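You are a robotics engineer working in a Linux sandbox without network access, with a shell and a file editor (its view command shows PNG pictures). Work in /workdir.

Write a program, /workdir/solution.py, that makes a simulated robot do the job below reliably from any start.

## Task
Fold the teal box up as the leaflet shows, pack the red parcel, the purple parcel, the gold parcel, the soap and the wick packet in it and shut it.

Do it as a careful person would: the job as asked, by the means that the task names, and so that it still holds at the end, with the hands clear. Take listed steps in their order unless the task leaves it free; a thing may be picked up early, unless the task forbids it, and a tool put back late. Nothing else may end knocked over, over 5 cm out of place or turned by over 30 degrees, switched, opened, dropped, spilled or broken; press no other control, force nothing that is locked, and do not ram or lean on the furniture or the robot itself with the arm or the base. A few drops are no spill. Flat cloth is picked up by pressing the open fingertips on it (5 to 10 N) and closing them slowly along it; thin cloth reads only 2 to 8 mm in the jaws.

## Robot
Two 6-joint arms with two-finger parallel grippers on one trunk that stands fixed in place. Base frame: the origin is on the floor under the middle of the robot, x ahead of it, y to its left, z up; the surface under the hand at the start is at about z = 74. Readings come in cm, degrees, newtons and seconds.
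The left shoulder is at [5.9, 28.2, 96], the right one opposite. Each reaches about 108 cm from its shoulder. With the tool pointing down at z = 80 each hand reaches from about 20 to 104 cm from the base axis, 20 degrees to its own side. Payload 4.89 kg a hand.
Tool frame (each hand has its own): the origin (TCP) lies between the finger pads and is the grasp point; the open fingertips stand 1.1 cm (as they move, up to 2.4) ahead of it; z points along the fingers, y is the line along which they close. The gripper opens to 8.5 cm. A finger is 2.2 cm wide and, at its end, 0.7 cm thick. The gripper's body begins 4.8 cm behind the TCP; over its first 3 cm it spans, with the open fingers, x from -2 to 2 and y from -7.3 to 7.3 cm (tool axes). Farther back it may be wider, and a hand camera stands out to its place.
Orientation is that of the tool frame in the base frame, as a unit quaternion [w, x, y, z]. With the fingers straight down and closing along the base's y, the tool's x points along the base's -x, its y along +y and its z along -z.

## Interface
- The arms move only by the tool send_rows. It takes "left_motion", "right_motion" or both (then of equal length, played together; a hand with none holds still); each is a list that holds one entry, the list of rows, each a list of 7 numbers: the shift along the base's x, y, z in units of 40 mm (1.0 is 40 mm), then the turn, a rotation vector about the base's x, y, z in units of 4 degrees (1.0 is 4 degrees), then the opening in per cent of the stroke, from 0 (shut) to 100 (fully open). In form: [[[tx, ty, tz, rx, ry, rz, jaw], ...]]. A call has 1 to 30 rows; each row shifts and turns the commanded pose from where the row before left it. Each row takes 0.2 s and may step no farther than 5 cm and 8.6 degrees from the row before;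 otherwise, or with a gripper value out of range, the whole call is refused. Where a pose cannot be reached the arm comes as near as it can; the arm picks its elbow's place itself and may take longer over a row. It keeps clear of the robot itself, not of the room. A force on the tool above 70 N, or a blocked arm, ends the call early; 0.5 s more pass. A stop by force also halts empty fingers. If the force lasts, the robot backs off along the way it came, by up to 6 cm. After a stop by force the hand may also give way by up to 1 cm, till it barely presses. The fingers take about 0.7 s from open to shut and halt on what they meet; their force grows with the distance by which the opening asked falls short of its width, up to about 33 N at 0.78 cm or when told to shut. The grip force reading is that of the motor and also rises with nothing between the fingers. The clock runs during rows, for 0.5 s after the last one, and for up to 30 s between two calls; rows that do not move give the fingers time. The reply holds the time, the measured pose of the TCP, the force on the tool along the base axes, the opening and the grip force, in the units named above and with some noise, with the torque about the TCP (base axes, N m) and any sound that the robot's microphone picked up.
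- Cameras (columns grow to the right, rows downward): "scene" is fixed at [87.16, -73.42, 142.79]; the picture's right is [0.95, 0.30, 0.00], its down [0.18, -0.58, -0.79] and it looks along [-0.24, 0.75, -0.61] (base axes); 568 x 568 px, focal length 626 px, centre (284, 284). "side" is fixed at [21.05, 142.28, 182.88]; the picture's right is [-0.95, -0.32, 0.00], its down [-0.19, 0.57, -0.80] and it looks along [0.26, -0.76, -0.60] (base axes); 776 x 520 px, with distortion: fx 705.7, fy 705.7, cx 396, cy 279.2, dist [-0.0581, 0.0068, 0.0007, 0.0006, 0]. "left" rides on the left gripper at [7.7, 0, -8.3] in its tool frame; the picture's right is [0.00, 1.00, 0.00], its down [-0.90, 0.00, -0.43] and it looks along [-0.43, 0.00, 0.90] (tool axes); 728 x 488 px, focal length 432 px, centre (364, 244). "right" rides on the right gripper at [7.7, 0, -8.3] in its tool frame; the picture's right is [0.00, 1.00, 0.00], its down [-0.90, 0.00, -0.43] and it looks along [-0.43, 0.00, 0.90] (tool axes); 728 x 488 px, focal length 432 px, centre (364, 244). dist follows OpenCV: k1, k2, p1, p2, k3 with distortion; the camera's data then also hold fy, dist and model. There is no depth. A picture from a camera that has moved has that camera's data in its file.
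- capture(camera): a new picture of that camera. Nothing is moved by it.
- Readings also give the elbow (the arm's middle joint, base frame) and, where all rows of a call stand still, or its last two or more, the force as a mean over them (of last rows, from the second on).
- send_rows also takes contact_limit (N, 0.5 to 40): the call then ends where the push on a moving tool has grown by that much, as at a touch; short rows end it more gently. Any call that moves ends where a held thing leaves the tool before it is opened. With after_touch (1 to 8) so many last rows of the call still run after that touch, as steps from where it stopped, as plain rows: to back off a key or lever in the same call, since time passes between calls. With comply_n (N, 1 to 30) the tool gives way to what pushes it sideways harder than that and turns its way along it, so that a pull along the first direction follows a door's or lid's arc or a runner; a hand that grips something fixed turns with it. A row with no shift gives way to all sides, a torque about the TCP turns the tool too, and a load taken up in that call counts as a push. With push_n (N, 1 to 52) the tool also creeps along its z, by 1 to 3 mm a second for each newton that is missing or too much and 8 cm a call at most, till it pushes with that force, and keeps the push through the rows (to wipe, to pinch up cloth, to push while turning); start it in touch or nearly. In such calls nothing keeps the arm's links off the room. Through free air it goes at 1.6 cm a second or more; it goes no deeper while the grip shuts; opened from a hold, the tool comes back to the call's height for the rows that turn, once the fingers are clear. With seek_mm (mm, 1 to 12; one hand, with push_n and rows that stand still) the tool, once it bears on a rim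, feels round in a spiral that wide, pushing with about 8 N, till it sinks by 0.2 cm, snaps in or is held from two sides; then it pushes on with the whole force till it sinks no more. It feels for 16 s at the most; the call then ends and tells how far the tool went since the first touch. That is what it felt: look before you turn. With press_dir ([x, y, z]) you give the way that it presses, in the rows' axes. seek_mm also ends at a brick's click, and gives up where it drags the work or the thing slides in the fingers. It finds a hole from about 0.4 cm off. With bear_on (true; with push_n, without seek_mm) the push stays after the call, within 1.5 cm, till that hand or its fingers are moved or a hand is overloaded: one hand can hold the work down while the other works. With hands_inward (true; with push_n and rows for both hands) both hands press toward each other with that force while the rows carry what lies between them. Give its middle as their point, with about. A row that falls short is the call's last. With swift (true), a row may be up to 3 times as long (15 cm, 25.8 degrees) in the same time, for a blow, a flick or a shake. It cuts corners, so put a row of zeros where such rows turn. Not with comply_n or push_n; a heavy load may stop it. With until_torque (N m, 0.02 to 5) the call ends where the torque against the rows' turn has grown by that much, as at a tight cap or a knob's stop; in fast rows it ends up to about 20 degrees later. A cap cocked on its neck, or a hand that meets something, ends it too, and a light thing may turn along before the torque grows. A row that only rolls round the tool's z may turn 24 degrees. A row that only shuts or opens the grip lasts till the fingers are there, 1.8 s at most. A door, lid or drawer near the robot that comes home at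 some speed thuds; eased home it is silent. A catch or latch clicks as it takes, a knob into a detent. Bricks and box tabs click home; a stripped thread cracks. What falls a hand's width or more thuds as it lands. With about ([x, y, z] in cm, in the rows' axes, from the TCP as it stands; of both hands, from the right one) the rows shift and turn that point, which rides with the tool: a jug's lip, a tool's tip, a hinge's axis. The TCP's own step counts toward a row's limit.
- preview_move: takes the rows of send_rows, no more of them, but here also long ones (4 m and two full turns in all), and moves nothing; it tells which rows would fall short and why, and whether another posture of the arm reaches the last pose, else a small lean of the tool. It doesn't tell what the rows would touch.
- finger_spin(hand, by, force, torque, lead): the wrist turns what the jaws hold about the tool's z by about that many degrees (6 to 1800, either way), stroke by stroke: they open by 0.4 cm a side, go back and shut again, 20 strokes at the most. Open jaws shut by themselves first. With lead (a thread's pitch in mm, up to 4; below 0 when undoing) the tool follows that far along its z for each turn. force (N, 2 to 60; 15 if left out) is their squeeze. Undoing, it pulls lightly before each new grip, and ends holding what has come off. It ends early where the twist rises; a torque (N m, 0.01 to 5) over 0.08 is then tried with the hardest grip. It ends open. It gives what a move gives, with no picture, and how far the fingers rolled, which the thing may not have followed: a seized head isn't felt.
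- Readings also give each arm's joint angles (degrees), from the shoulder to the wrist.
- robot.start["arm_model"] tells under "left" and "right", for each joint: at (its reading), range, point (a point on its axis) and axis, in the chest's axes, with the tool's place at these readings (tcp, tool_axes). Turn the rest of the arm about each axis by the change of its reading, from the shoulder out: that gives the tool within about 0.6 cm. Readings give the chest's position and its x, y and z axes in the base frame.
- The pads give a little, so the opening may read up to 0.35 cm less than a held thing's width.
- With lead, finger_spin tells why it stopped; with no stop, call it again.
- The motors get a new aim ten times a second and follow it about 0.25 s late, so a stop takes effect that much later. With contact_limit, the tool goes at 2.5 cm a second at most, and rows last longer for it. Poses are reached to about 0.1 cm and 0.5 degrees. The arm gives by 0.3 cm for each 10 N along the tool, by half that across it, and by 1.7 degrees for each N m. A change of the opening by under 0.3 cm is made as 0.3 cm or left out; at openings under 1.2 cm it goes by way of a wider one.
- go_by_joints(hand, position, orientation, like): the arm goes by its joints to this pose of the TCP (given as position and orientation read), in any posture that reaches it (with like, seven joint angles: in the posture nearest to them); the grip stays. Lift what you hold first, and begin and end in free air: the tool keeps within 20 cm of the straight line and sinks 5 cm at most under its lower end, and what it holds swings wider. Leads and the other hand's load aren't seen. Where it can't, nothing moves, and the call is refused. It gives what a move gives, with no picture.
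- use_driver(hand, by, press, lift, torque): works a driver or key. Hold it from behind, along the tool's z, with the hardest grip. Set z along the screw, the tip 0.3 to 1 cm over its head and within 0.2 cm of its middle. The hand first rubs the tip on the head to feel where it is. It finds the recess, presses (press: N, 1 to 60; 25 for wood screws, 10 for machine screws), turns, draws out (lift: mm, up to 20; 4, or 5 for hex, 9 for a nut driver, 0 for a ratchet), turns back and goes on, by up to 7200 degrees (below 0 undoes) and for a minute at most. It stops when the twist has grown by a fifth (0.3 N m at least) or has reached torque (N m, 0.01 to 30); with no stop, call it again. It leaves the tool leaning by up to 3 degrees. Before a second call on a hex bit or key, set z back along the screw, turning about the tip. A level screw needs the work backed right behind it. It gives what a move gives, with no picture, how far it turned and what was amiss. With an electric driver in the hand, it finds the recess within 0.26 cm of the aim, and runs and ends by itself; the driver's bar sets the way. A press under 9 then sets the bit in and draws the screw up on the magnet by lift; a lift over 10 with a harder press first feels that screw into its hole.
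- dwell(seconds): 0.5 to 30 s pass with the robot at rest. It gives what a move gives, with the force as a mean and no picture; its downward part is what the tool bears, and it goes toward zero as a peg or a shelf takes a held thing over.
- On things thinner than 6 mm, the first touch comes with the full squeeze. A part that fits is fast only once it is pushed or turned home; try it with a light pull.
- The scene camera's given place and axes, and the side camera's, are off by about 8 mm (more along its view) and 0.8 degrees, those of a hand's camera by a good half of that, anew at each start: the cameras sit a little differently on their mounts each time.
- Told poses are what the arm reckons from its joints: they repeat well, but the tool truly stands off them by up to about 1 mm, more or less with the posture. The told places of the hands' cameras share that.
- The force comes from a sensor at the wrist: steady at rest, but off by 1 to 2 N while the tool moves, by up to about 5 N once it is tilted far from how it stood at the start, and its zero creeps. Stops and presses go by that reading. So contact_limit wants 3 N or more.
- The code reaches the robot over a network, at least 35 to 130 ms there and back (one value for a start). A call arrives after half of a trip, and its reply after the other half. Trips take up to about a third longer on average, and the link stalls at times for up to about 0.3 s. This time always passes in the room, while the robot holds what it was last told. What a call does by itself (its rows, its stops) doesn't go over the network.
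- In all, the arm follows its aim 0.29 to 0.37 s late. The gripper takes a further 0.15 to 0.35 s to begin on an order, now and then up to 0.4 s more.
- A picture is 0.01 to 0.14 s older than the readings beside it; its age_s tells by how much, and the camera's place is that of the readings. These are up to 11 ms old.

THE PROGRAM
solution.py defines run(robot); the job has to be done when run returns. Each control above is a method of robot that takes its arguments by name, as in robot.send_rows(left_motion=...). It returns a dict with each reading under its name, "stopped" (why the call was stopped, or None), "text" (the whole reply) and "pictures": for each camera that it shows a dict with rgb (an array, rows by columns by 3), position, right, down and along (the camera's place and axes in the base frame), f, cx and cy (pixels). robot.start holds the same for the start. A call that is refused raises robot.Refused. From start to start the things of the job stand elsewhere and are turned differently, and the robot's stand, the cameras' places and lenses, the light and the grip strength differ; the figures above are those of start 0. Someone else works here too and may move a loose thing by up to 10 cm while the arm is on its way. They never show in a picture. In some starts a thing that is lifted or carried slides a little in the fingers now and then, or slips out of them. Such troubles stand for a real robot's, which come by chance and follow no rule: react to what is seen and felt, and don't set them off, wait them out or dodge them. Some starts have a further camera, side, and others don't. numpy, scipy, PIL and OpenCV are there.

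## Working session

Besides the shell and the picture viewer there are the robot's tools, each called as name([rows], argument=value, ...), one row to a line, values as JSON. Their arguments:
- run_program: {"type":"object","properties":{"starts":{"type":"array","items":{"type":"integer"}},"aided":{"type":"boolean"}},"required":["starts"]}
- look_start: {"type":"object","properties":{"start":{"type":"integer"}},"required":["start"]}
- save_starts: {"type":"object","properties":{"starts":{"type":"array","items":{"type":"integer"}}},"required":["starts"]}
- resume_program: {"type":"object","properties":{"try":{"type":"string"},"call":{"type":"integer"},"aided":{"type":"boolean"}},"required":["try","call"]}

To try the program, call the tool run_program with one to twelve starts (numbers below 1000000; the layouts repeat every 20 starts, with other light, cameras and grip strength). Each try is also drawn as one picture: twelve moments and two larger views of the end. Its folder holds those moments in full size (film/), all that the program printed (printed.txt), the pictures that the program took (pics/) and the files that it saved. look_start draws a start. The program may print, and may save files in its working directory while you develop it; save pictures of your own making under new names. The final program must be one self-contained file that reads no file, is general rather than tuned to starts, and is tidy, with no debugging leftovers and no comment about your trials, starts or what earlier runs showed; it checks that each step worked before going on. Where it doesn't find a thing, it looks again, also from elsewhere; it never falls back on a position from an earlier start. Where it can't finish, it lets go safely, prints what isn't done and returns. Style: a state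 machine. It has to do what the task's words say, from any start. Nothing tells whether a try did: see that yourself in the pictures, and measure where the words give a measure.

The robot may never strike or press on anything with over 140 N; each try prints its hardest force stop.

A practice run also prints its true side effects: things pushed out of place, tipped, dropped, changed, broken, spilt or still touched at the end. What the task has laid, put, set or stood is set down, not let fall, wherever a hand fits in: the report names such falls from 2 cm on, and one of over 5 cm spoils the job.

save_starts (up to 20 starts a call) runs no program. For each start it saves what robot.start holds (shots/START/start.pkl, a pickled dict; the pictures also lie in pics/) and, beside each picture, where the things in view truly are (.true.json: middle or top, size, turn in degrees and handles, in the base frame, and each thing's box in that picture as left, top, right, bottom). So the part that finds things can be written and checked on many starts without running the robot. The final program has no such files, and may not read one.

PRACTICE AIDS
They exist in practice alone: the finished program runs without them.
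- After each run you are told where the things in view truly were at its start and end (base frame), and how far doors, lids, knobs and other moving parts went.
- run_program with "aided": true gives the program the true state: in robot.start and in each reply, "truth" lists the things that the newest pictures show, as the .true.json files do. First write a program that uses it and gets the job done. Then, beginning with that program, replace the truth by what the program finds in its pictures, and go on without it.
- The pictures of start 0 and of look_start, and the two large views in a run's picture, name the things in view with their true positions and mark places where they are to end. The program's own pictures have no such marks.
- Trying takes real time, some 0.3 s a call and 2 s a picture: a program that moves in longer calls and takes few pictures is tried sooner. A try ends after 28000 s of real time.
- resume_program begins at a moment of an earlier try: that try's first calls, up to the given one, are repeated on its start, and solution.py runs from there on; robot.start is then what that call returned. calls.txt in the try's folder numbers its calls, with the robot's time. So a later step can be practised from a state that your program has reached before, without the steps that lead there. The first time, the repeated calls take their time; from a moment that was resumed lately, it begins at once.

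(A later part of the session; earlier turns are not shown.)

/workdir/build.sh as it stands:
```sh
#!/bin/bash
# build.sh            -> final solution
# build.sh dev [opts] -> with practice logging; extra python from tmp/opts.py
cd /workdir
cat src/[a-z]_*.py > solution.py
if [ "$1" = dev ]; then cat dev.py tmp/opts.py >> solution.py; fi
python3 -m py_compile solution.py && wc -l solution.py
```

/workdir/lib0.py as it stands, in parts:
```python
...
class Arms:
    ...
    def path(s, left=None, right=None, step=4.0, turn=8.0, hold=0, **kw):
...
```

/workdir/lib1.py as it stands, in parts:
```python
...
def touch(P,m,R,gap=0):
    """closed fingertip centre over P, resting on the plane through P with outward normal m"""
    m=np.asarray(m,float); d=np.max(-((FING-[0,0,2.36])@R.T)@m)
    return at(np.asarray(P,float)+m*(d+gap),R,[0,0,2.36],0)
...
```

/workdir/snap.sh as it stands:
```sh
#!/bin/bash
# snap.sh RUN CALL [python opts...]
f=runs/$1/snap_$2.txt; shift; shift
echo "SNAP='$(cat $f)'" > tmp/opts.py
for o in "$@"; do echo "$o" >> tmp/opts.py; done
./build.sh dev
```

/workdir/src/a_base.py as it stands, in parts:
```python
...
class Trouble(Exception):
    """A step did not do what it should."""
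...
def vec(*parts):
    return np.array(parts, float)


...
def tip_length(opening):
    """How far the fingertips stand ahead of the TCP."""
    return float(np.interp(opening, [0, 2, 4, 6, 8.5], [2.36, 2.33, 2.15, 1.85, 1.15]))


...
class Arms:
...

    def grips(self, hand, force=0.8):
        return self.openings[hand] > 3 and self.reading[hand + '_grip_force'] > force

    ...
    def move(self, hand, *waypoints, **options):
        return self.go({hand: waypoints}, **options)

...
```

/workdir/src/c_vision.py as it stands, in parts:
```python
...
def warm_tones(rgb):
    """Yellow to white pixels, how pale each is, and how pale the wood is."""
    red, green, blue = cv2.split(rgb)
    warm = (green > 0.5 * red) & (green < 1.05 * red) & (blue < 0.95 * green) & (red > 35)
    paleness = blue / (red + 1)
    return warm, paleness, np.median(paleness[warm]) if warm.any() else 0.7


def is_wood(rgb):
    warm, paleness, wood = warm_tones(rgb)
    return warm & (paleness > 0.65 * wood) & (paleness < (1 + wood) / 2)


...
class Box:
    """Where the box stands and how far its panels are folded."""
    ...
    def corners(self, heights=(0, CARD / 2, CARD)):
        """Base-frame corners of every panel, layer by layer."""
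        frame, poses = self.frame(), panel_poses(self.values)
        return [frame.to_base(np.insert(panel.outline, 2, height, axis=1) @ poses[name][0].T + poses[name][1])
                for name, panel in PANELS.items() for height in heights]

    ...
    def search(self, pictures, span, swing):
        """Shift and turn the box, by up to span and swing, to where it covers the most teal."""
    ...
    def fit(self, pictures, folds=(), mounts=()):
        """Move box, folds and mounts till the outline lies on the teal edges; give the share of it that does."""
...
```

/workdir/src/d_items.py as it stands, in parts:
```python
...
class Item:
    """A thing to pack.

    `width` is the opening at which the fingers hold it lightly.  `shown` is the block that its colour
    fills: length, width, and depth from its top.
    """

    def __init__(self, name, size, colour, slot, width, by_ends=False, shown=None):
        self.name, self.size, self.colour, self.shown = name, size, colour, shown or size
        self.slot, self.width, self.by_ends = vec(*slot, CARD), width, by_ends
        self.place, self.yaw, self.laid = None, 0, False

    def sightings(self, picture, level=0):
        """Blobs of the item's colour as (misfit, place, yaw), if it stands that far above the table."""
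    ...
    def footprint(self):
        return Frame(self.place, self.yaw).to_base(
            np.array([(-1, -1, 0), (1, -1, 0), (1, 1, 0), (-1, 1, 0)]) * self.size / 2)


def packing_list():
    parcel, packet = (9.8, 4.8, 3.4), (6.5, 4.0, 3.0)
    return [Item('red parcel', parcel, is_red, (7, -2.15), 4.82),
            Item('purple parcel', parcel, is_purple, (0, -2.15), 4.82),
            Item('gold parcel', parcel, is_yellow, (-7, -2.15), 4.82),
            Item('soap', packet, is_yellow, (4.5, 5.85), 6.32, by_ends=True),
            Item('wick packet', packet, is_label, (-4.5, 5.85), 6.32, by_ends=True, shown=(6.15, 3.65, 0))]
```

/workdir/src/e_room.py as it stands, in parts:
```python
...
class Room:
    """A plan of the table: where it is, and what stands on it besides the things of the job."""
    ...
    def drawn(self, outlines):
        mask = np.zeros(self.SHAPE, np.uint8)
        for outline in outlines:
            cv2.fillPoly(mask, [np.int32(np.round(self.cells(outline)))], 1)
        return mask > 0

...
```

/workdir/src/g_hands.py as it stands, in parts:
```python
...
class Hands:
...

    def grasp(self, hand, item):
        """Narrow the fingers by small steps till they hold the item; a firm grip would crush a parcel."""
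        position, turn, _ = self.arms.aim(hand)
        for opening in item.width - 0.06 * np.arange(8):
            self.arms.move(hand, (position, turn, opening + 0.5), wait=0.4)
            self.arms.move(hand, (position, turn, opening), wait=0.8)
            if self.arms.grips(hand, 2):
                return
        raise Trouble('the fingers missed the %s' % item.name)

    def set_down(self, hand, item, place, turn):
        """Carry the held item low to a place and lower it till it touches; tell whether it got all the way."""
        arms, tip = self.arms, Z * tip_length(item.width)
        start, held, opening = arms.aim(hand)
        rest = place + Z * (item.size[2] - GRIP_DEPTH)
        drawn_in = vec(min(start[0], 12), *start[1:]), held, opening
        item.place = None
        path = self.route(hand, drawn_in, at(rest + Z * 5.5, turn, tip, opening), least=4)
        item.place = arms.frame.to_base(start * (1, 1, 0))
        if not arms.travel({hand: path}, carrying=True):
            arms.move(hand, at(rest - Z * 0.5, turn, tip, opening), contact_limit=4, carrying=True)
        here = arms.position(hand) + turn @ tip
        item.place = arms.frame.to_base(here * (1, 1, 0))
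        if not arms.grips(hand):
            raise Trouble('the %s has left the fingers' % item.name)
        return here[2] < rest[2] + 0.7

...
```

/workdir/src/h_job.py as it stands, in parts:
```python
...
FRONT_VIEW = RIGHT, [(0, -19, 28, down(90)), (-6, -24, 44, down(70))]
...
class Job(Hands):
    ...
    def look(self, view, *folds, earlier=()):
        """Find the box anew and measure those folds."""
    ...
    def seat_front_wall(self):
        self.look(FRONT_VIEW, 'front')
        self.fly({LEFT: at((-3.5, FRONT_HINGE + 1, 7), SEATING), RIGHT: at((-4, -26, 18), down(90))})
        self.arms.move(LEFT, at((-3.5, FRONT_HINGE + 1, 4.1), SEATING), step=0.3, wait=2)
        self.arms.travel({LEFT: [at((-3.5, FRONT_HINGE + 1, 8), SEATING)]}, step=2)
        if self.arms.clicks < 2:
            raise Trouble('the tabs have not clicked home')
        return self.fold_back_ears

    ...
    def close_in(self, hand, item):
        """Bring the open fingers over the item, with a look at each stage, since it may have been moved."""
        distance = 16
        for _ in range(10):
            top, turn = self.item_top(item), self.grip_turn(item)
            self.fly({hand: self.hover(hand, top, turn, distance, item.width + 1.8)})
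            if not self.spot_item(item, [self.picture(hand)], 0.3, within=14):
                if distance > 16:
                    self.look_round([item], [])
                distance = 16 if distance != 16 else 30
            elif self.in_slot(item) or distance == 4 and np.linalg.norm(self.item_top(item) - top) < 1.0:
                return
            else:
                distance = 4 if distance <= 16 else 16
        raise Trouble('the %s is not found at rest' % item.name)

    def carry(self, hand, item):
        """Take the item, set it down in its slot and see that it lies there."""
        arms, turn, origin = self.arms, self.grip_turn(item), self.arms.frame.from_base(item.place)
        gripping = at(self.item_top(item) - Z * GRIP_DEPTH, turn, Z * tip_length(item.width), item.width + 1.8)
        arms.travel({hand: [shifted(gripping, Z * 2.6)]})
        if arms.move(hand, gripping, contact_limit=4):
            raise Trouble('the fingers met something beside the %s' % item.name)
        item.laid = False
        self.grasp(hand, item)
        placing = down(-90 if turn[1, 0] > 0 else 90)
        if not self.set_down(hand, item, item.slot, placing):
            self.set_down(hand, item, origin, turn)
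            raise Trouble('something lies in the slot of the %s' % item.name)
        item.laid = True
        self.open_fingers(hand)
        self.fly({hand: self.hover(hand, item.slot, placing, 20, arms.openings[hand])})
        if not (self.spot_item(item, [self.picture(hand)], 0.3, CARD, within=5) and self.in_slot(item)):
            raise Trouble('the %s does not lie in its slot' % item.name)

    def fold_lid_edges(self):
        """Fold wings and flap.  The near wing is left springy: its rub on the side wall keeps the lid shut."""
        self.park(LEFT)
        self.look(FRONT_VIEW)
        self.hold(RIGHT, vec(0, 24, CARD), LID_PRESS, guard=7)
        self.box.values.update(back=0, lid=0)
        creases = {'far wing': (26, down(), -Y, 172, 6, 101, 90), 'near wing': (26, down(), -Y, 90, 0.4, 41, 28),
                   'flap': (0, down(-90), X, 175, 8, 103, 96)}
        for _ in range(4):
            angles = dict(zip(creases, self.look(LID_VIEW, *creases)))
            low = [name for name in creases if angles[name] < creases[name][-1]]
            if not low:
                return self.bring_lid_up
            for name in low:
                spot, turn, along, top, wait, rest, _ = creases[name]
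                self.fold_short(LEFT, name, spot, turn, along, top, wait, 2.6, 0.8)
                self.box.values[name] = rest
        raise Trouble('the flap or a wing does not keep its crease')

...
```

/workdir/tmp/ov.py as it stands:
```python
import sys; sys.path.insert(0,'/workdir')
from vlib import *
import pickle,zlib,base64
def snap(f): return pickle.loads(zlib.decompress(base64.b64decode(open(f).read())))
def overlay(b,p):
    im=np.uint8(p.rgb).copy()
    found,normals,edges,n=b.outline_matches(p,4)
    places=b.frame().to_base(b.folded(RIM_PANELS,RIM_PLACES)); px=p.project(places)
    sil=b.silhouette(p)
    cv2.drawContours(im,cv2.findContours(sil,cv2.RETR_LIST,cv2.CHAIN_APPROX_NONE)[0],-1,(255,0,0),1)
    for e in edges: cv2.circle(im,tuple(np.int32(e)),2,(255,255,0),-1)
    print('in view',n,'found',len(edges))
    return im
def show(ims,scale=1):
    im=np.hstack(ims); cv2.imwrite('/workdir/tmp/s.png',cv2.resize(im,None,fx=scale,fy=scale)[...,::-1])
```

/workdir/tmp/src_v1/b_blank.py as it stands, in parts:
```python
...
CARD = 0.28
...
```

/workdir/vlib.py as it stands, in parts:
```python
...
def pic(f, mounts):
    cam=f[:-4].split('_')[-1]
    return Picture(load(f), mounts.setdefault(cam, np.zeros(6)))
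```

resume_program(try="044_start55", call=135)

```text
start 55: the program ran to its end; ended at 2201 s after 1110 calls; force stops 0; side effects: none; picture: runs/055_start55/film.png
truly, at the start (base frame, cm): teal box middle [65.8, -12.6, 74.1], turned -11.0 degrees; red parcel middle [56.9, -39.1, 75.7], turned -24.0 degrees; teal box inside top [65.9, -12.4, 74.3], turned -11.0 degrees; purple parcel middle [62.7, -50.4, 75.7], turned -152.0 degrees; gold parcel middle [82.9, 30.8, 75.7], turned 180.0 degrees; soap middle [83.8, -41.1, 75.5], turned -144.0 degrees; wick packet middle [50.2, 21.6, 75.5], turned -39.0 degrees; teal box left lid wing middle [57.3, 14.7, 74.1], turned to 0.0 degrees (shut 90.0, open 0.0); teal box lid middle [70.6, 11.7, 74.1], turned to 0.0 degrees (shut 90.0, open 0.0); teal box left back ear middle [53.9, 2.6, 74.1], turned to 0.0 degrees (shut 90.0, open 0.0); teal box lid flap middle [72.9, 23.1, 74.1], turned to 0.0 degrees (shut 90.0, open 0.0); teal box back wall middle [68.3, -0.2, 74.1], turned to -0.0 degrees (shut 90.0, open 0.0); teal box inner wall middle [62.3, -30.4, 74.1], turned to 0.0 degrees (shut 90.0, open 0.0); teal box wall top middle [62.8, -27.7, 74.1], turned to -0.0 degrees (shut 90.0, open 0.0); teal box right lid wing middle [84.0, 9.4, 74.1], turned to 0.0 degrees (shut 90.0, open 0.0); teal box front wall middle [63.4, -25.0, 74.1], turned to -0.0 degrees (shut 90.0, open 0.0)
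truly, at the end (base frame, cm): teal box middle [60.0, -16.7, 74.1], turned -18.0 degrees; red parcel middle [57.7, -39.1, 75.7], turned -26.0 degrees; teal box inside top [60.1, -16.5, 74.3], turned -18.0 degrees; purple parcel middle [62.4, -50.6, 75.7], turned -152.0 degrees; gold parcel middle [81.8, 30.8, 75.7], turned -180.0 degrees; soap middle [83.8, -41.1, 75.5], turned -144.0 degrees; wick packet middle [50.2, 21.6, 75.5], turned -39.0 degrees; teal box lid flap middle [71.5, 17.9, 74.2], turned to 1.4 degrees (shut 90.0, open 0.0); teal box wall top middle [56.9, -26.0, 79.1], turned to 82.0 degrees (shut 90.0, open 0.0); teal box left front ear middle [48.2, -23.1, 76.6], turned to 89.6 degrees (shut 90.0, open 0.0); teal box front wall middle [56.8, -26.3, 76.6], turned to 89.5 degrees (shut 90.0, open 0.0); teal box inner wall middle [57.0, -25.6, 76.7], turned to 97.1 degrees (shut 90.0, open 0.0); teal box right lid wing middle [80.9, 2.8, 74.2], turned to 0.0 degrees (shut 90.0, open 0.0); teal box lid middle [67.8, 6.8, 74.2], turned to -0.8 degrees (shut 90.0, open 0.0); teal box right front ear middle [65.7, -28.9, 76.7], turned to 89.6 degrees (shut 90.0, open 0.0); teal box left lid wing middle [55.0, 11.4, 74.2], turned to 0.0 degrees (shut 90.0, open 0.0)
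truly, parts that move: teal box left lid wing turns from 90 (shut) to 0 (open) degrees: 0 at the start, 0 to 0 on the way, 0 at the end; teal box lid turns from 90 (shut) to 0 (open) degrees: 0 at the start, -2.7 to 10.7 on the way, -0.8 at the end; teal box left back ear turns from 90 (shut) to 0 (open) degrees: 0 at the start, -41.4 to 163 on the way, 96.4 at the end; teal box lid flap turns from 90 (shut) to 0 (open) degrees: 0 at the start, 0 to 1.9 on the way, 1.4 at the end; teal box back wall turns from 90 (shut) to 0 (open) degrees: -0 at the start, -0.1 to 90.7 on the way, 0.6 at the end; teal box inner wall turns from 90 (shut) to 0 (open) degrees: 0 at the start, 0 to 107.4 on the way, 97.1 at the end; teal box wall top turns from 90 (shut) to 0 (open) degrees: -0 at the start, -0 to 97.6 on the way, 82 at the end; teal box right lid wing turns from 90 (shut) to 0 (open) degrees: 0 at the start, 0 to 0 on the way, 0 at the end
direct 4.6 120 last 4.8 9.7 hist [ 0  0  0  0  0  0  0  1  3 52 32 24  8]
direct 4.6 120 last 4.84 9.6 hist [ 0  0  0  0  0  0  0  0  3 45 34 34  4]
direct 4.53 120 last 4.72 7.9 hist [ 0  0  0  0  0  0 12 47 16 33 12]
END t2201
```

```bash
cd /workdir
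python3 - <<'E'
def sub(f,a,b,n=1):
    s=open(f).read(); assert s.count(a)>=1,(f,a); open(f,'w').write(s.replace(a,b) if n==0 else s.replace(a,b,n))
f='src/d_items.py'
sub(f,'4.82)','4.6)',0)
sub(f,'6.32','6.2',0)
sub(f,"`width` is the opening at which the fingers hold it lightly.","`grip` is the opening that holds it without crushing it.")
sub(f,"slot, width, by_ends=False","slot, grip, by_ends=False")
sub(f,"self.slot, self.width, self.by_ends = vec(*slot, CARD), width, by_ends","self.slot, self.grip, self.by_ends = vec(*slot, CARD), grip, by_ends")
f='src/g_hands.py'
s=open(f).read(); i=s.index('    def grasp('); j=s.index('    def set_down(')
s=s[:i]+s[j:]
s=s.replace('tip_length(item.width)','tip_length(item.grip)')
open(f,'w').write(s)
f='src/h_job.py'
sub(f,'''        self.grasp(hand, item)
''','''        arms.move(hand, (*gripping[:2], item.grip), wait=0.8)
        if not arms.grips(hand):
            raise Trouble('the fingers missed the %s' % item.name)
''')
sub(f,'item.width + 1.8','item.grip + 2',0)
sub(f,'item.width','item.grip',0)
sub(f,"self.look(FRONT_VIEW, 'front')","self.look(FRONT_VIEW)")
sub('src/a_base.py','''    def grips(self, hand, force=0.8):
        return self.openings[hand] > 3 and self.reading[hand + '_grip_force'] > force''','''    def grips(self, hand):
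        return self.openings[hand] > 3 and self.reading[hand + '_grip_force'] > 1''')
E
ls runs/046_start65/pics/*.png | xargs -n1 basename | tr '\n' ' '; cat vlib.py | head -40
```

```text
000_left.png 000_right.png 000_scene.png 000_side.png 002_left.png 003_right.png 006_left.png 007_right.png 009_left.png 010_right.png 011_scene.png 014_left.png 015_right.png 018_left.png 019_right.png 021_left.png 022_right.png 023_scene.png 026_left.png 027_right.png 030_left.png 031_right.png 033_left.png 034_right.png 038_right.png 047_right.png 055_right.png 087_right.png 089_right.png 105_right.png 130_right.png 137_left.png 145_left.png 153_left.png 160_left.png 167_left.png 181_left.png 183_left.png 198_left.png 200_left.png 201_scene.png 205_left.png 213_left.png 219_left.png 228_left.png 230_left.png 231_scene.png 235_left.png 241_left.png 250_left.png 252_left.png 253_scene.png 256_scene.png import glob, json, cv2, numpy as np, sys
np.set_printoptions(precision=2, suppress=True, linewidth=200)
for f in sorted(glob.glob('/workdir/src/[a-y]_*.py')):
    exec(compile(open(f).read(), f, 'exec'))
from tools import load
from kin import layouts
def pic(f, mounts):
    cam=f[:-4].split('_')[-1]
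    return Picture(load(f), mounts.setdefault(cam, np.zeros(6)))
```

```bash
cd /workdir && cat > tmp/x.py <<'E'
import sys; sys.path.insert(0,'/workdir/tmp')
from ov import *
ims=[]
for f in ['046_start65/pics/009_left','046_start65/pics/198_left','046_start64/pics/'+sys.argv[1]]:
    p=pic(f'runs/{f}.png',{})
    im=np.uint8(p.rgb); m=im.copy(); m[p.teal]=(0,255,255); m[p.wood]=(255,160,0)
    ims.append(np.vstack([im,m]))
    r=p.rgb[p.teal]; print(np.percentile(r[:,2]/r[:,1],[5,50,95]),np.percentile(r[:,0]/r[:,1],[5,50,95]))
show(ims,0.62)
E
ls runs/046_start64/pics/*right.png | tail -8 | xargs -n1 basename | tr '\n' ' '; python3 tmp/x.py $(ls runs/046_start64/pics/*right.png | tail -3 | head -1 | xargs -n1 basename | sed 's/.png//')
```

```text
294_right.png 337_right.png 364_right.png 366_right.png 368_right.png 385_right.png 387_right.png 389_right.png [0.96 0.99 0.99] [0.47 0.5  0.55]
[0.93 0.99 1.  ] [0.48 0.51 0.61]
[0.83 0.96 0.97] [0.38 0.4  0.53]
```

View /workdir/tmp/s.png

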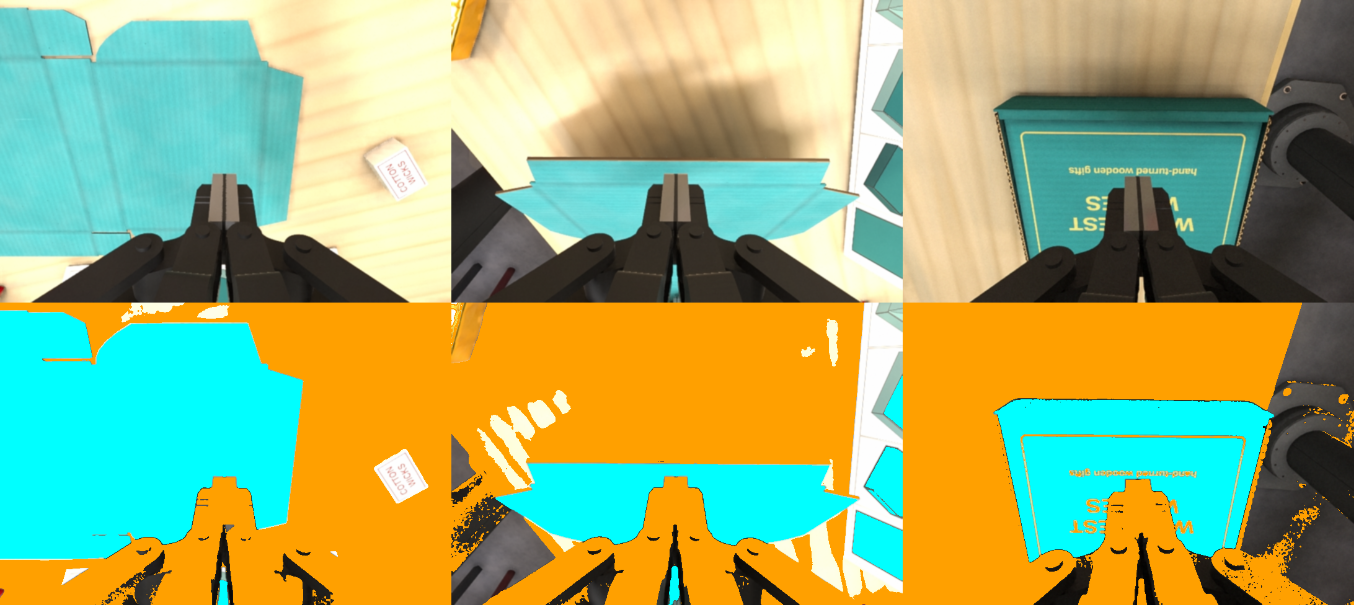

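```bash
cd /workdir && python3 - <<'E'
def sub(f,a,b,n=1):
    s=open(f).read(); assert s.count(a)>=1,(f,a); open(f,'w').write(s.replace(a,b) if n==0 else s.replace(a,b,n))
f='src/c_vision.py'
sub(f,'''    warm = (green > 0.5 * red) & (green < 1.05 * red) & (blue < 0.95 * green) & (red > 35)
    paleness''','''    warm = (green > 0.5 * red) & (green < 1.05 * red) & (blue < 0.95 * green) & (red > 35)
    paleness''')
sub(f,'''    warm, paleness, wood = warm_tones(rgb)
    return warm & (paleness > 0.65 * wood) & (paleness < (1 + wood) / 2)
''','''    """Warm pixels of the usual paleness, or paler where the picture is burnt out, and lighter than the grippers."""
    warm, paleness, wood = warm_tones(rgb)
    red = rgb[..., 0]
    palest = wood + (1 - wood) * np.where(red > 248, 0.75, 0.5)
    light = red > 0.36 * np.percentile(red[warm], 80) if warm.any() else False
    return warm & light & (paleness > 0.65 * wood) & (paleness < palest)
''')
E
cat > tmp/sv.py <<'E'
import sys; sys.path.insert(0,'/workdir/tmp')
from ov import *
import os
ims=[];mk=[]
for run in sys.argv[1:]:
    fs=sorted(f for f in glob.glob(f'runs/{run}/pics/*.png') if '000_' not in f and 'scene' not in f)[:6]
    mounts={'left':np.zeros(6),'right':np.zeros(6)}
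    ps=[pic(f,mounts) for f in fs]
    b=Box(68,0); b.search(ps[:2],36,60); b.fit(ps[:2],(),list(mounts.values()))
    q=b.fit(ps,(),list(mounts.values()))
    items=packing_list(); ms=[]
    for it in items:
        s=[x for p in ps for x in it.sightings(p)]
        if s: m,it.place,it.yaw=min(s,key=lambda x:x[0]); ms.append(round(m,2))
        else: ms.append(None)
    items=[i for i in items if i.place is not None]
    room=Room(ps,b,items)
    print(run,round(q,2),ms,np.round([b.values[k] for k in ('x','y','yaw')],1))
    im=np.zeros((*room.SHAPE,3),np.uint8); im[room.inland>0]=(200,170,110); im[room.fixtures]=(255,0,0); im[room.drawn(b.corners())]=(0,160,160); im[room.drawn([i.footprint() for i in items])]=(0,0,255)
    ims.append(im[60:380,30:240][::-1])
    m=np.uint8(ps[4].rgb); m[ps[4].wood]=(255,160,0); mk.append(cv2.resize(m,(210,141)))
rows=[np.vstack([a,c]) for a,c in zip(ims,mk)]
while len(rows)%6: rows.append(rows[0]*0)
show([np.vstack([np.hstack(rows[i:i+6]) for i in range(0,len(rows),6)])],1)
E
python3 tmp/sv.py 046_start6{0,3,4,5,6,7} 044_start{47,50,55} 041_start42 034_start40 034_start45
```

```text
046_start60 0.98 [np.float64(0.07), np.float64(0.02), np.float64(0.03), np.float64(0.03), np.float64(0.03)] [66.7 -0.2 28.8]
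046_start63 0.99 [np.float64(0.06), np.float64(0.02), np.float64(0.05), np.float64(0.03), np.float64(0.03)] [ 65.2 -18.8  -3. ]
046_start64 0.98 [np.float64(0.05), np.float64(0.03), np.float64(0.06), np.float64(0.03), np.float64(0.02)] [ 71.  -19.    6.5]
046_start65 0.98 [np.float64(0.08), np.float64(0.05), np.float64(0.05), np.float64(0.04), np.float64(0.02)] [ 71.9 -15.9 -16.6]
046_start66 0.99 [np.float64(0.04), np.float64(0.03), np.float64(0.05), np.float64(0.03), np.float64(0.34)] [ 59.6 -12.3   4.5]
046_start67 1.0 [np.float64(0.03), np.float64(0.07), np.float64(0.02), np.float64(0.02), np.float64(0.04)] [ 58.5 -14.6  19.3]
044_start47 0.99 [np.float64(0.04), np.float64(0.07), np.float64(0.03), np.float64(0.02), np.float64(0.02)] [ 58.5 -14.7  19.2]
044_start50 0.98 [np.float64(0.05), np.float64(0.01), np.float64(0.04), np.float64(0.03), np.float64(0.03)] [73.9 -3.  16.1]
044_start55 0.99 [np.float64(0.05), np.float64(0.05), np.float64(0.04), np.float64(0.03), np.float64(0.01)] [ 65.8 -12.5 -11.3]
041_start42 0.98 [np.float64(0.03), np.float64(0.08), np.float64(0.06), np.float64(0.03), np.float64(0.02)] [ 78.1 -24.    9.9]
034_start40 0.98 [np.float64(0.07), np.float64(0.04), np.float64(0.03), np.float64(0.03), np.float64(0.15)] [66.7 -0.3 28.7]
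034_start45 0.98 [np.float64(0.08), np.float64(0.04), np.float64(0.04), np.float64(0.02), np.float64(0.02)] [ 71.8 -15.9 -16.7]
```

View /workdir/tmp/s.png

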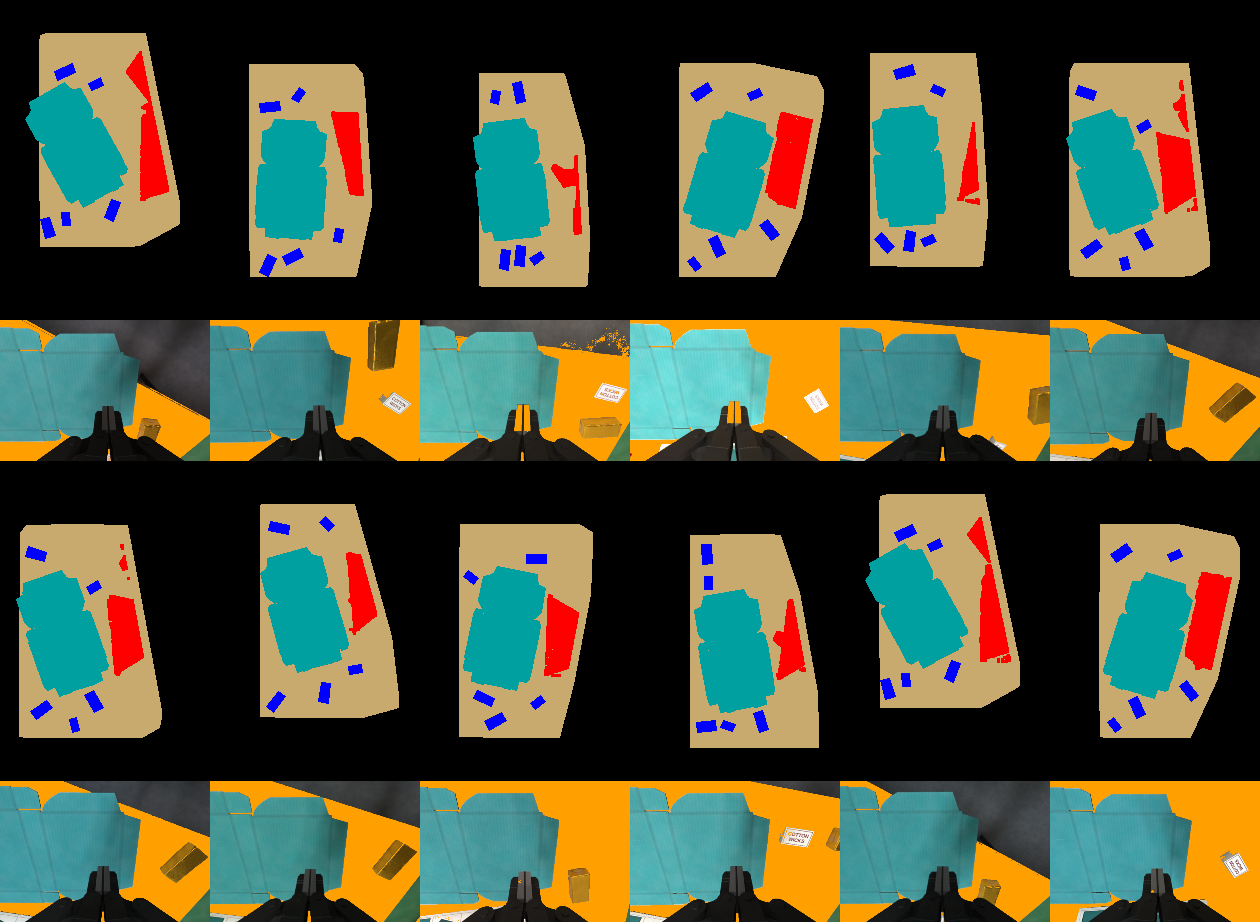

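```bash
cd /workdir && sed -n 228,256p runs/046_start66/calls.txt | tr '\n' ';'; ls runs/046_start66/film runs/046_start66/pics/*scene.png | tr '\n' ' '; python3 - <<'E'
import cv2,glob,numpy as np
fs=sorted(glob.glob('/workdir/runs/046_start66/pics/*scene.png'))[1:2]+[sorted(glob.glob('/workdir/runs/046_start66/film/*'))[8]]
print(fs)
ims=[cv2.imread(f) for f in fs]; ims=[cv2.resize(i,(640,640)) for i in ims]
cv2.imwrite('/workdir/tmp/s.png',np.hstack(ims))
E
```

```text
228 552.9 s send_rows;229 555.1 s send_rows;230 555.2 s capture;231 559.3 s send_rows;232 563.4 s send_rows;233 563.4 s capture;234 568.0 s send_rows;235 571.4 s send_rows;236 573.5 s send_rows;237 575.1 s send_rows;238 579.2 s send_rows;239 579.2 s capture;240 583.8 s send_rows;241 586.9 s send_rows;242 589.3 s send_rows;243 591.1 s send_rows;244 592.8 s send_rows;245 599.5 s send_rows;246 604.9 s send_rows;247 608.3 s send_rows;248 612.2 s send_rows;249 614.4 s send_rows;250 616.1 s send_rows;251 616.2 s capture;252 618.0 s send_rows;253 621.1 s send_rows;254 625.3 s send_rows;255 625.4 s capture;256 629.9 s send_rows;runs/046_start66/pics/000_scene.png runs/046_start66/pics/295_scene.png runs/046_start66/pics/392_scene.png  runs/046_start66/film: 00_0s.png 01_47s.png 02_71s.png 03_115s.png 04_172s.png 05_215s.png 06_305s.png 07_383s.png 08_529s.png 09_724s.png 10_805s.png 11_894s.png ['/workdir/runs/046_start66/pics/295_scene.png', '/workdir/runs/046_start66/film/08_529s.png']
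```

View /workdir/tmp/s.png

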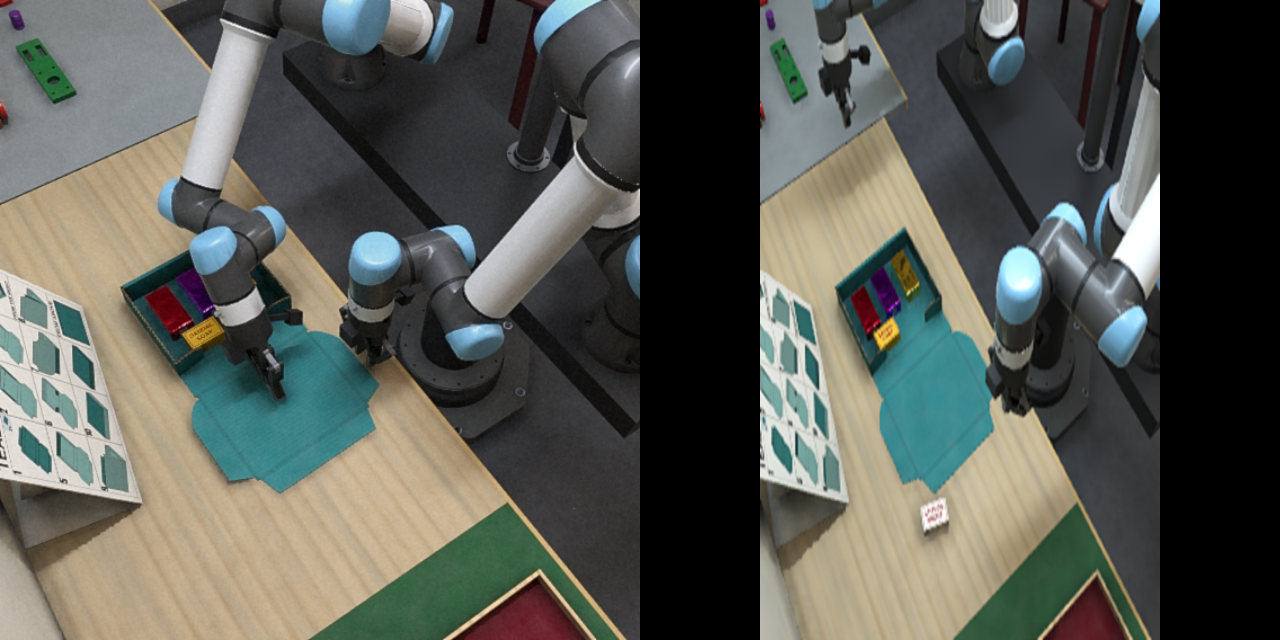

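```bash
cd /workdir && ./snap.sh 046_start66 230 "VERBOSE=True;MAX_FAIL=1;DWELL=1;STOP_AT='bring_lid_up'"
```

```text
1422 solution.py
```

resume_program(try="046_start66", call=230, aided=true)

```text
start 66: the program ran to its end; ended at 666 s after 40 calls; force stops 0; side effects: gift gold broken; gift pack lid is still touched; picture: runs/056_start66/film.png
truly, at the start (base frame, cm): teal box middle [59.5, -12.4, 74.1], turned 5.0 degrees; red parcel middle [47.0, -41.9, 75.7], turned -46.0 degrees; teal box inside top [59.4, -12.2, 74.3], turned 5.0 degrees; purple parcel middle [59.7, -40.9, 75.7], turned 83.0 degrees; gold parcel middle [56.8, 43.7, 75.7], turned 16.0 degrees; soap middle [69.0, -40.5, 75.5], turned -156.0 degrees; wick packet middle [73.2, 35.0, 75.5], turned 163.0 degrees; teal box lid middle [57.4, 12.3, 74.1], turned to 0.0 degrees (shut 90.0, open 0.0); teal box inner wall middle [60.9, -30.4, 74.1], turned to 0.0 degrees (shut 90.0, open 0.0); teal box wall top middle [60.7, -27.7, 74.1], turned to -0.0 degrees (shut 90.0, open 0.0); teal box left lid wing middle [43.8, 11.5, 74.1], turned to 0.0 degrees (shut 90.0, open 0.0); teal box left front ear middle [45.9, -26.2, 74.1], turned to 0.0 degrees (shut 90.0, open 0.0); teal box front wall middle [60.5, -24.9, 74.1], turned to -0.0 degrees (shut 90.0, open 0.0); teal box lid flap middle [56.5, 23.9, 74.1], turned to 0.0 degrees (shut 90.0, open 0.0); teal box back wall middle [58.4, 0.2, 74.1], turned to -0.0 degrees (shut 90.0, open 0.0); teal box right lid wing middle [71.0, 13.7, 74.1], turned to 0.0 degrees (shut 90.0, open 0.0)
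truly, at the end (base frame, cm): teal box middle [63.0, -7.6, 74.1], turned 2.0 degrees; red parcel middle [70.1, -9.2, 76.0], turned -88.0 degrees; teal box inside top [63.0, -7.5, 74.3], turned 2.0 degrees; purple parcel middle [63.1, -9.8, 76.0], turned 92.0 degrees; gold parcel middle [56.1, -10.0, 76.0], turned 92.0 degrees; soap middle [67.3, -1.3, 75.8], turned -178.0 degrees; wick packet middle [58.3, -1.9, 75.8], turned -178.0 degrees; teal box lid middle [61.9, 17.1, 74.1], turned to 0.1 degrees (shut 90.0, open 0.0); teal box back wall middle [62.4, 5.0, 74.1], turned to -0.1 degrees (shut 90.0, open 0.0); teal box lid flap middle [61.6, 26.2, 76.1], turned to 102.9 degrees (shut 90.0, open 0.0); teal box right lid wing middle [73.3, 17.9, 76.0], turned to 101.2 degrees (shut 90.0, open 0.0); teal box left lid wing middle [48.8, 16.9, 75.4], turned to 40.6 degrees (shut 90.0, open 0.0); teal box left back ear middle [53.2, 1.5, 76.6], turned to 95.5 degrees (shut 90.0, open 0.0); teal box right back ear middle [72.0, 2.2, 76.7], turned to 97.6 degrees (shut 90.0, open 0.0); teal box right side middle [75.1, -7.1, 76.6], turned to 88.8 degrees (shut 90.0, open 0.0); teal box left side middle [50.8, -8.1, 76.6], turned to 90.0 degrees (shut 90.0, open 0.0)
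truly, parts that move: teal box lid turns from 90 (shut) to 0 (open) degrees: 0 at the start, -2.7 to 10.5 on the way, 0.1 at the end; teal box inner wall turns from 90 (shut) to 0 (open) degrees: 0 at the start, 0 to 107.5 on the way, 96.2 at the end; teal box wall top turns from 90 (shut) to 0 (open) degrees: -0 at the start, -0 to 97.5 on the way, 82.9 at the end; teal box left lid wing turns from 90 (shut) to 0 (open) degrees: 0 at the start, 0 to 82.7 on the way, 40.6 at the end; teal box left front ear turns from 90 (shut) to 0 (open) degrees: 0 at the start, -47 to 150.9 on the way, 89.6 at the end; teal box front wall turns from 90 (shut) to 0 (open) degrees: -0 at the start, -0 to 91.4 on the way, 89.5 at the end; teal box lid flap turns from 90 (shut) to 0 (open) degrees: 0 at the start, 0 to 172 on the way, 102.9 at the end; teal box back wall turns from 90 (shut) to 0 (open) degrees: -0 at the start, -0.3 to 90.7 on the way, -0.1 at the end
== fold_lid_edges #230       #231 l [-6.   46.01 28.47] F[0.49 0.07 0.74] w0.0
      #232 r [ -0.07 -11.28  19.79] F[-0.23  0.09 -0.06] w0.0
      #234 r [ 0.07 22.67 10.06] F[-0.39  0.66  0.3 ] w0.0
      #235 r [ 0.02 22.62  3.12] F[-0.47  0.82  0.2 ] w0.0
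      #236 r [ 0.05 22.59  2.38] F[-5.19 -1.44 20.41] w0.0
      #237 r [ 0.05 22.59  2.38] F[-4.21 -0.24 30.29] w0.0
      #238 l [-0.   34.21 21.7 ] F[ 0.23 -0.01  0.8 ] w0.0
  look#239 l 62.7 -7.4 2.2 q1.00 [ 1. -1. -1.] err[ 0.01 -0.09] -0.2 t0 flap=1
      #240 l [17.96 25.91  7.04] F[0.77 0.09 0.43] w2.49
      #241 l [17.95 25.93  3.04] F[1.11 0.26 1.2 ] w2.49
      #242 l [16.96 25.92  2.43] F[4.29 0.45 5.67] w2.49
      #243 l [16.83 26.38  2.75] F[11.86 -0.68  0.55] w2.49
      #244 l [16.8  26.58  2.75] F[12.24 -2.7   0.25] w2.43
      #245 l [ 9.4  26.09  3.25] F[1.8  0.14 4.61] w0.0
      #246 l [ 9.39 26.09  3.23] F[1.75 0.12 4.21] w0.0
      #247 l [13.01 26.11  5.5 ] F[0.  0.1 0.6] w0.0
      #248 l [14.49 25.95  8.78] F[ 0.72 -0.28  0.28] w0.0
      #249 l [-17.94  25.93   6.99] F[ 1.08 -0.4   0.56] w2.49
      #250 l [-17.92  25.9    2.99] F[ 0.6  -0.12  1.1 ] w2.49
      #251 l [-17.03  25.86   2.43] F[-12.63   0.14  12.74] w2.52
      #252 l [-16.94  26.33   2.72] F[-11.91   0.66   6.9 ] w2.52
      #253 l [-16.89  26.58   2.66] F[-12.16  -0.54   5.9 ] w2.49
      #254 l [-13.16  25.95   5.16] F[-4.93  0.95  2.34] w0.0
      #255 l [-16.32  25.98   4.12] F[ 0.7  -0.03  0.2 ] w0.0
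      #256 l [-16.41  26.04   7.3 ] F[ 0.11 -0.15  0.55] w0.0
      #257 l [ 0.18 40.38  7.04] F[ 0.89 -0.23  0.68] w2.49
      #258 l [ 0.07 40.43  2.98] F[-0.01 -0.2   1.  ] w2.49
      #259 l [ 0.17 39.49  2.43] F[1.35 6.73 7.09] w2.52
      #260 l [-0.31 39.36  2.75] F[ 1.02 12.16  4.32] w2.52
      #261 l [-0.47 39.28  2.71] F[ 2.64 11.75  1.86] w2.43
      #262 l [-0.   31.78  3.19] F[-1.05  3.55  6.98] w0.0
      #263 l [-0.   31.78  3.19] F[-1.13  3.51  7.07] w0.0
      #264 l [-0.   31.78  3.19] F[-1.15  3.41  7.06] w0.0
      #265 l [-0.01 34.2   5.69] F[ 0.4  -0.02  0.4 ] w0.0
      #266 l [-0.07 36.96  8.91] F[ 0.15 -0.09  0.43] w0.0
      #267 l [ 0.07 34.28 21.71] F[ 0.   -0.17  0.72] w0.0
  look#268 l 62.9 -7.5 2.2 q0.98 [101.  46. 111.] err[ 0.13 -0.11] -0.2 t0 fwing=101 nwing=41 flap=103
      #269
END t666 fwing=101 nwing=41 flap=103 fbear=98 nbear=96
```

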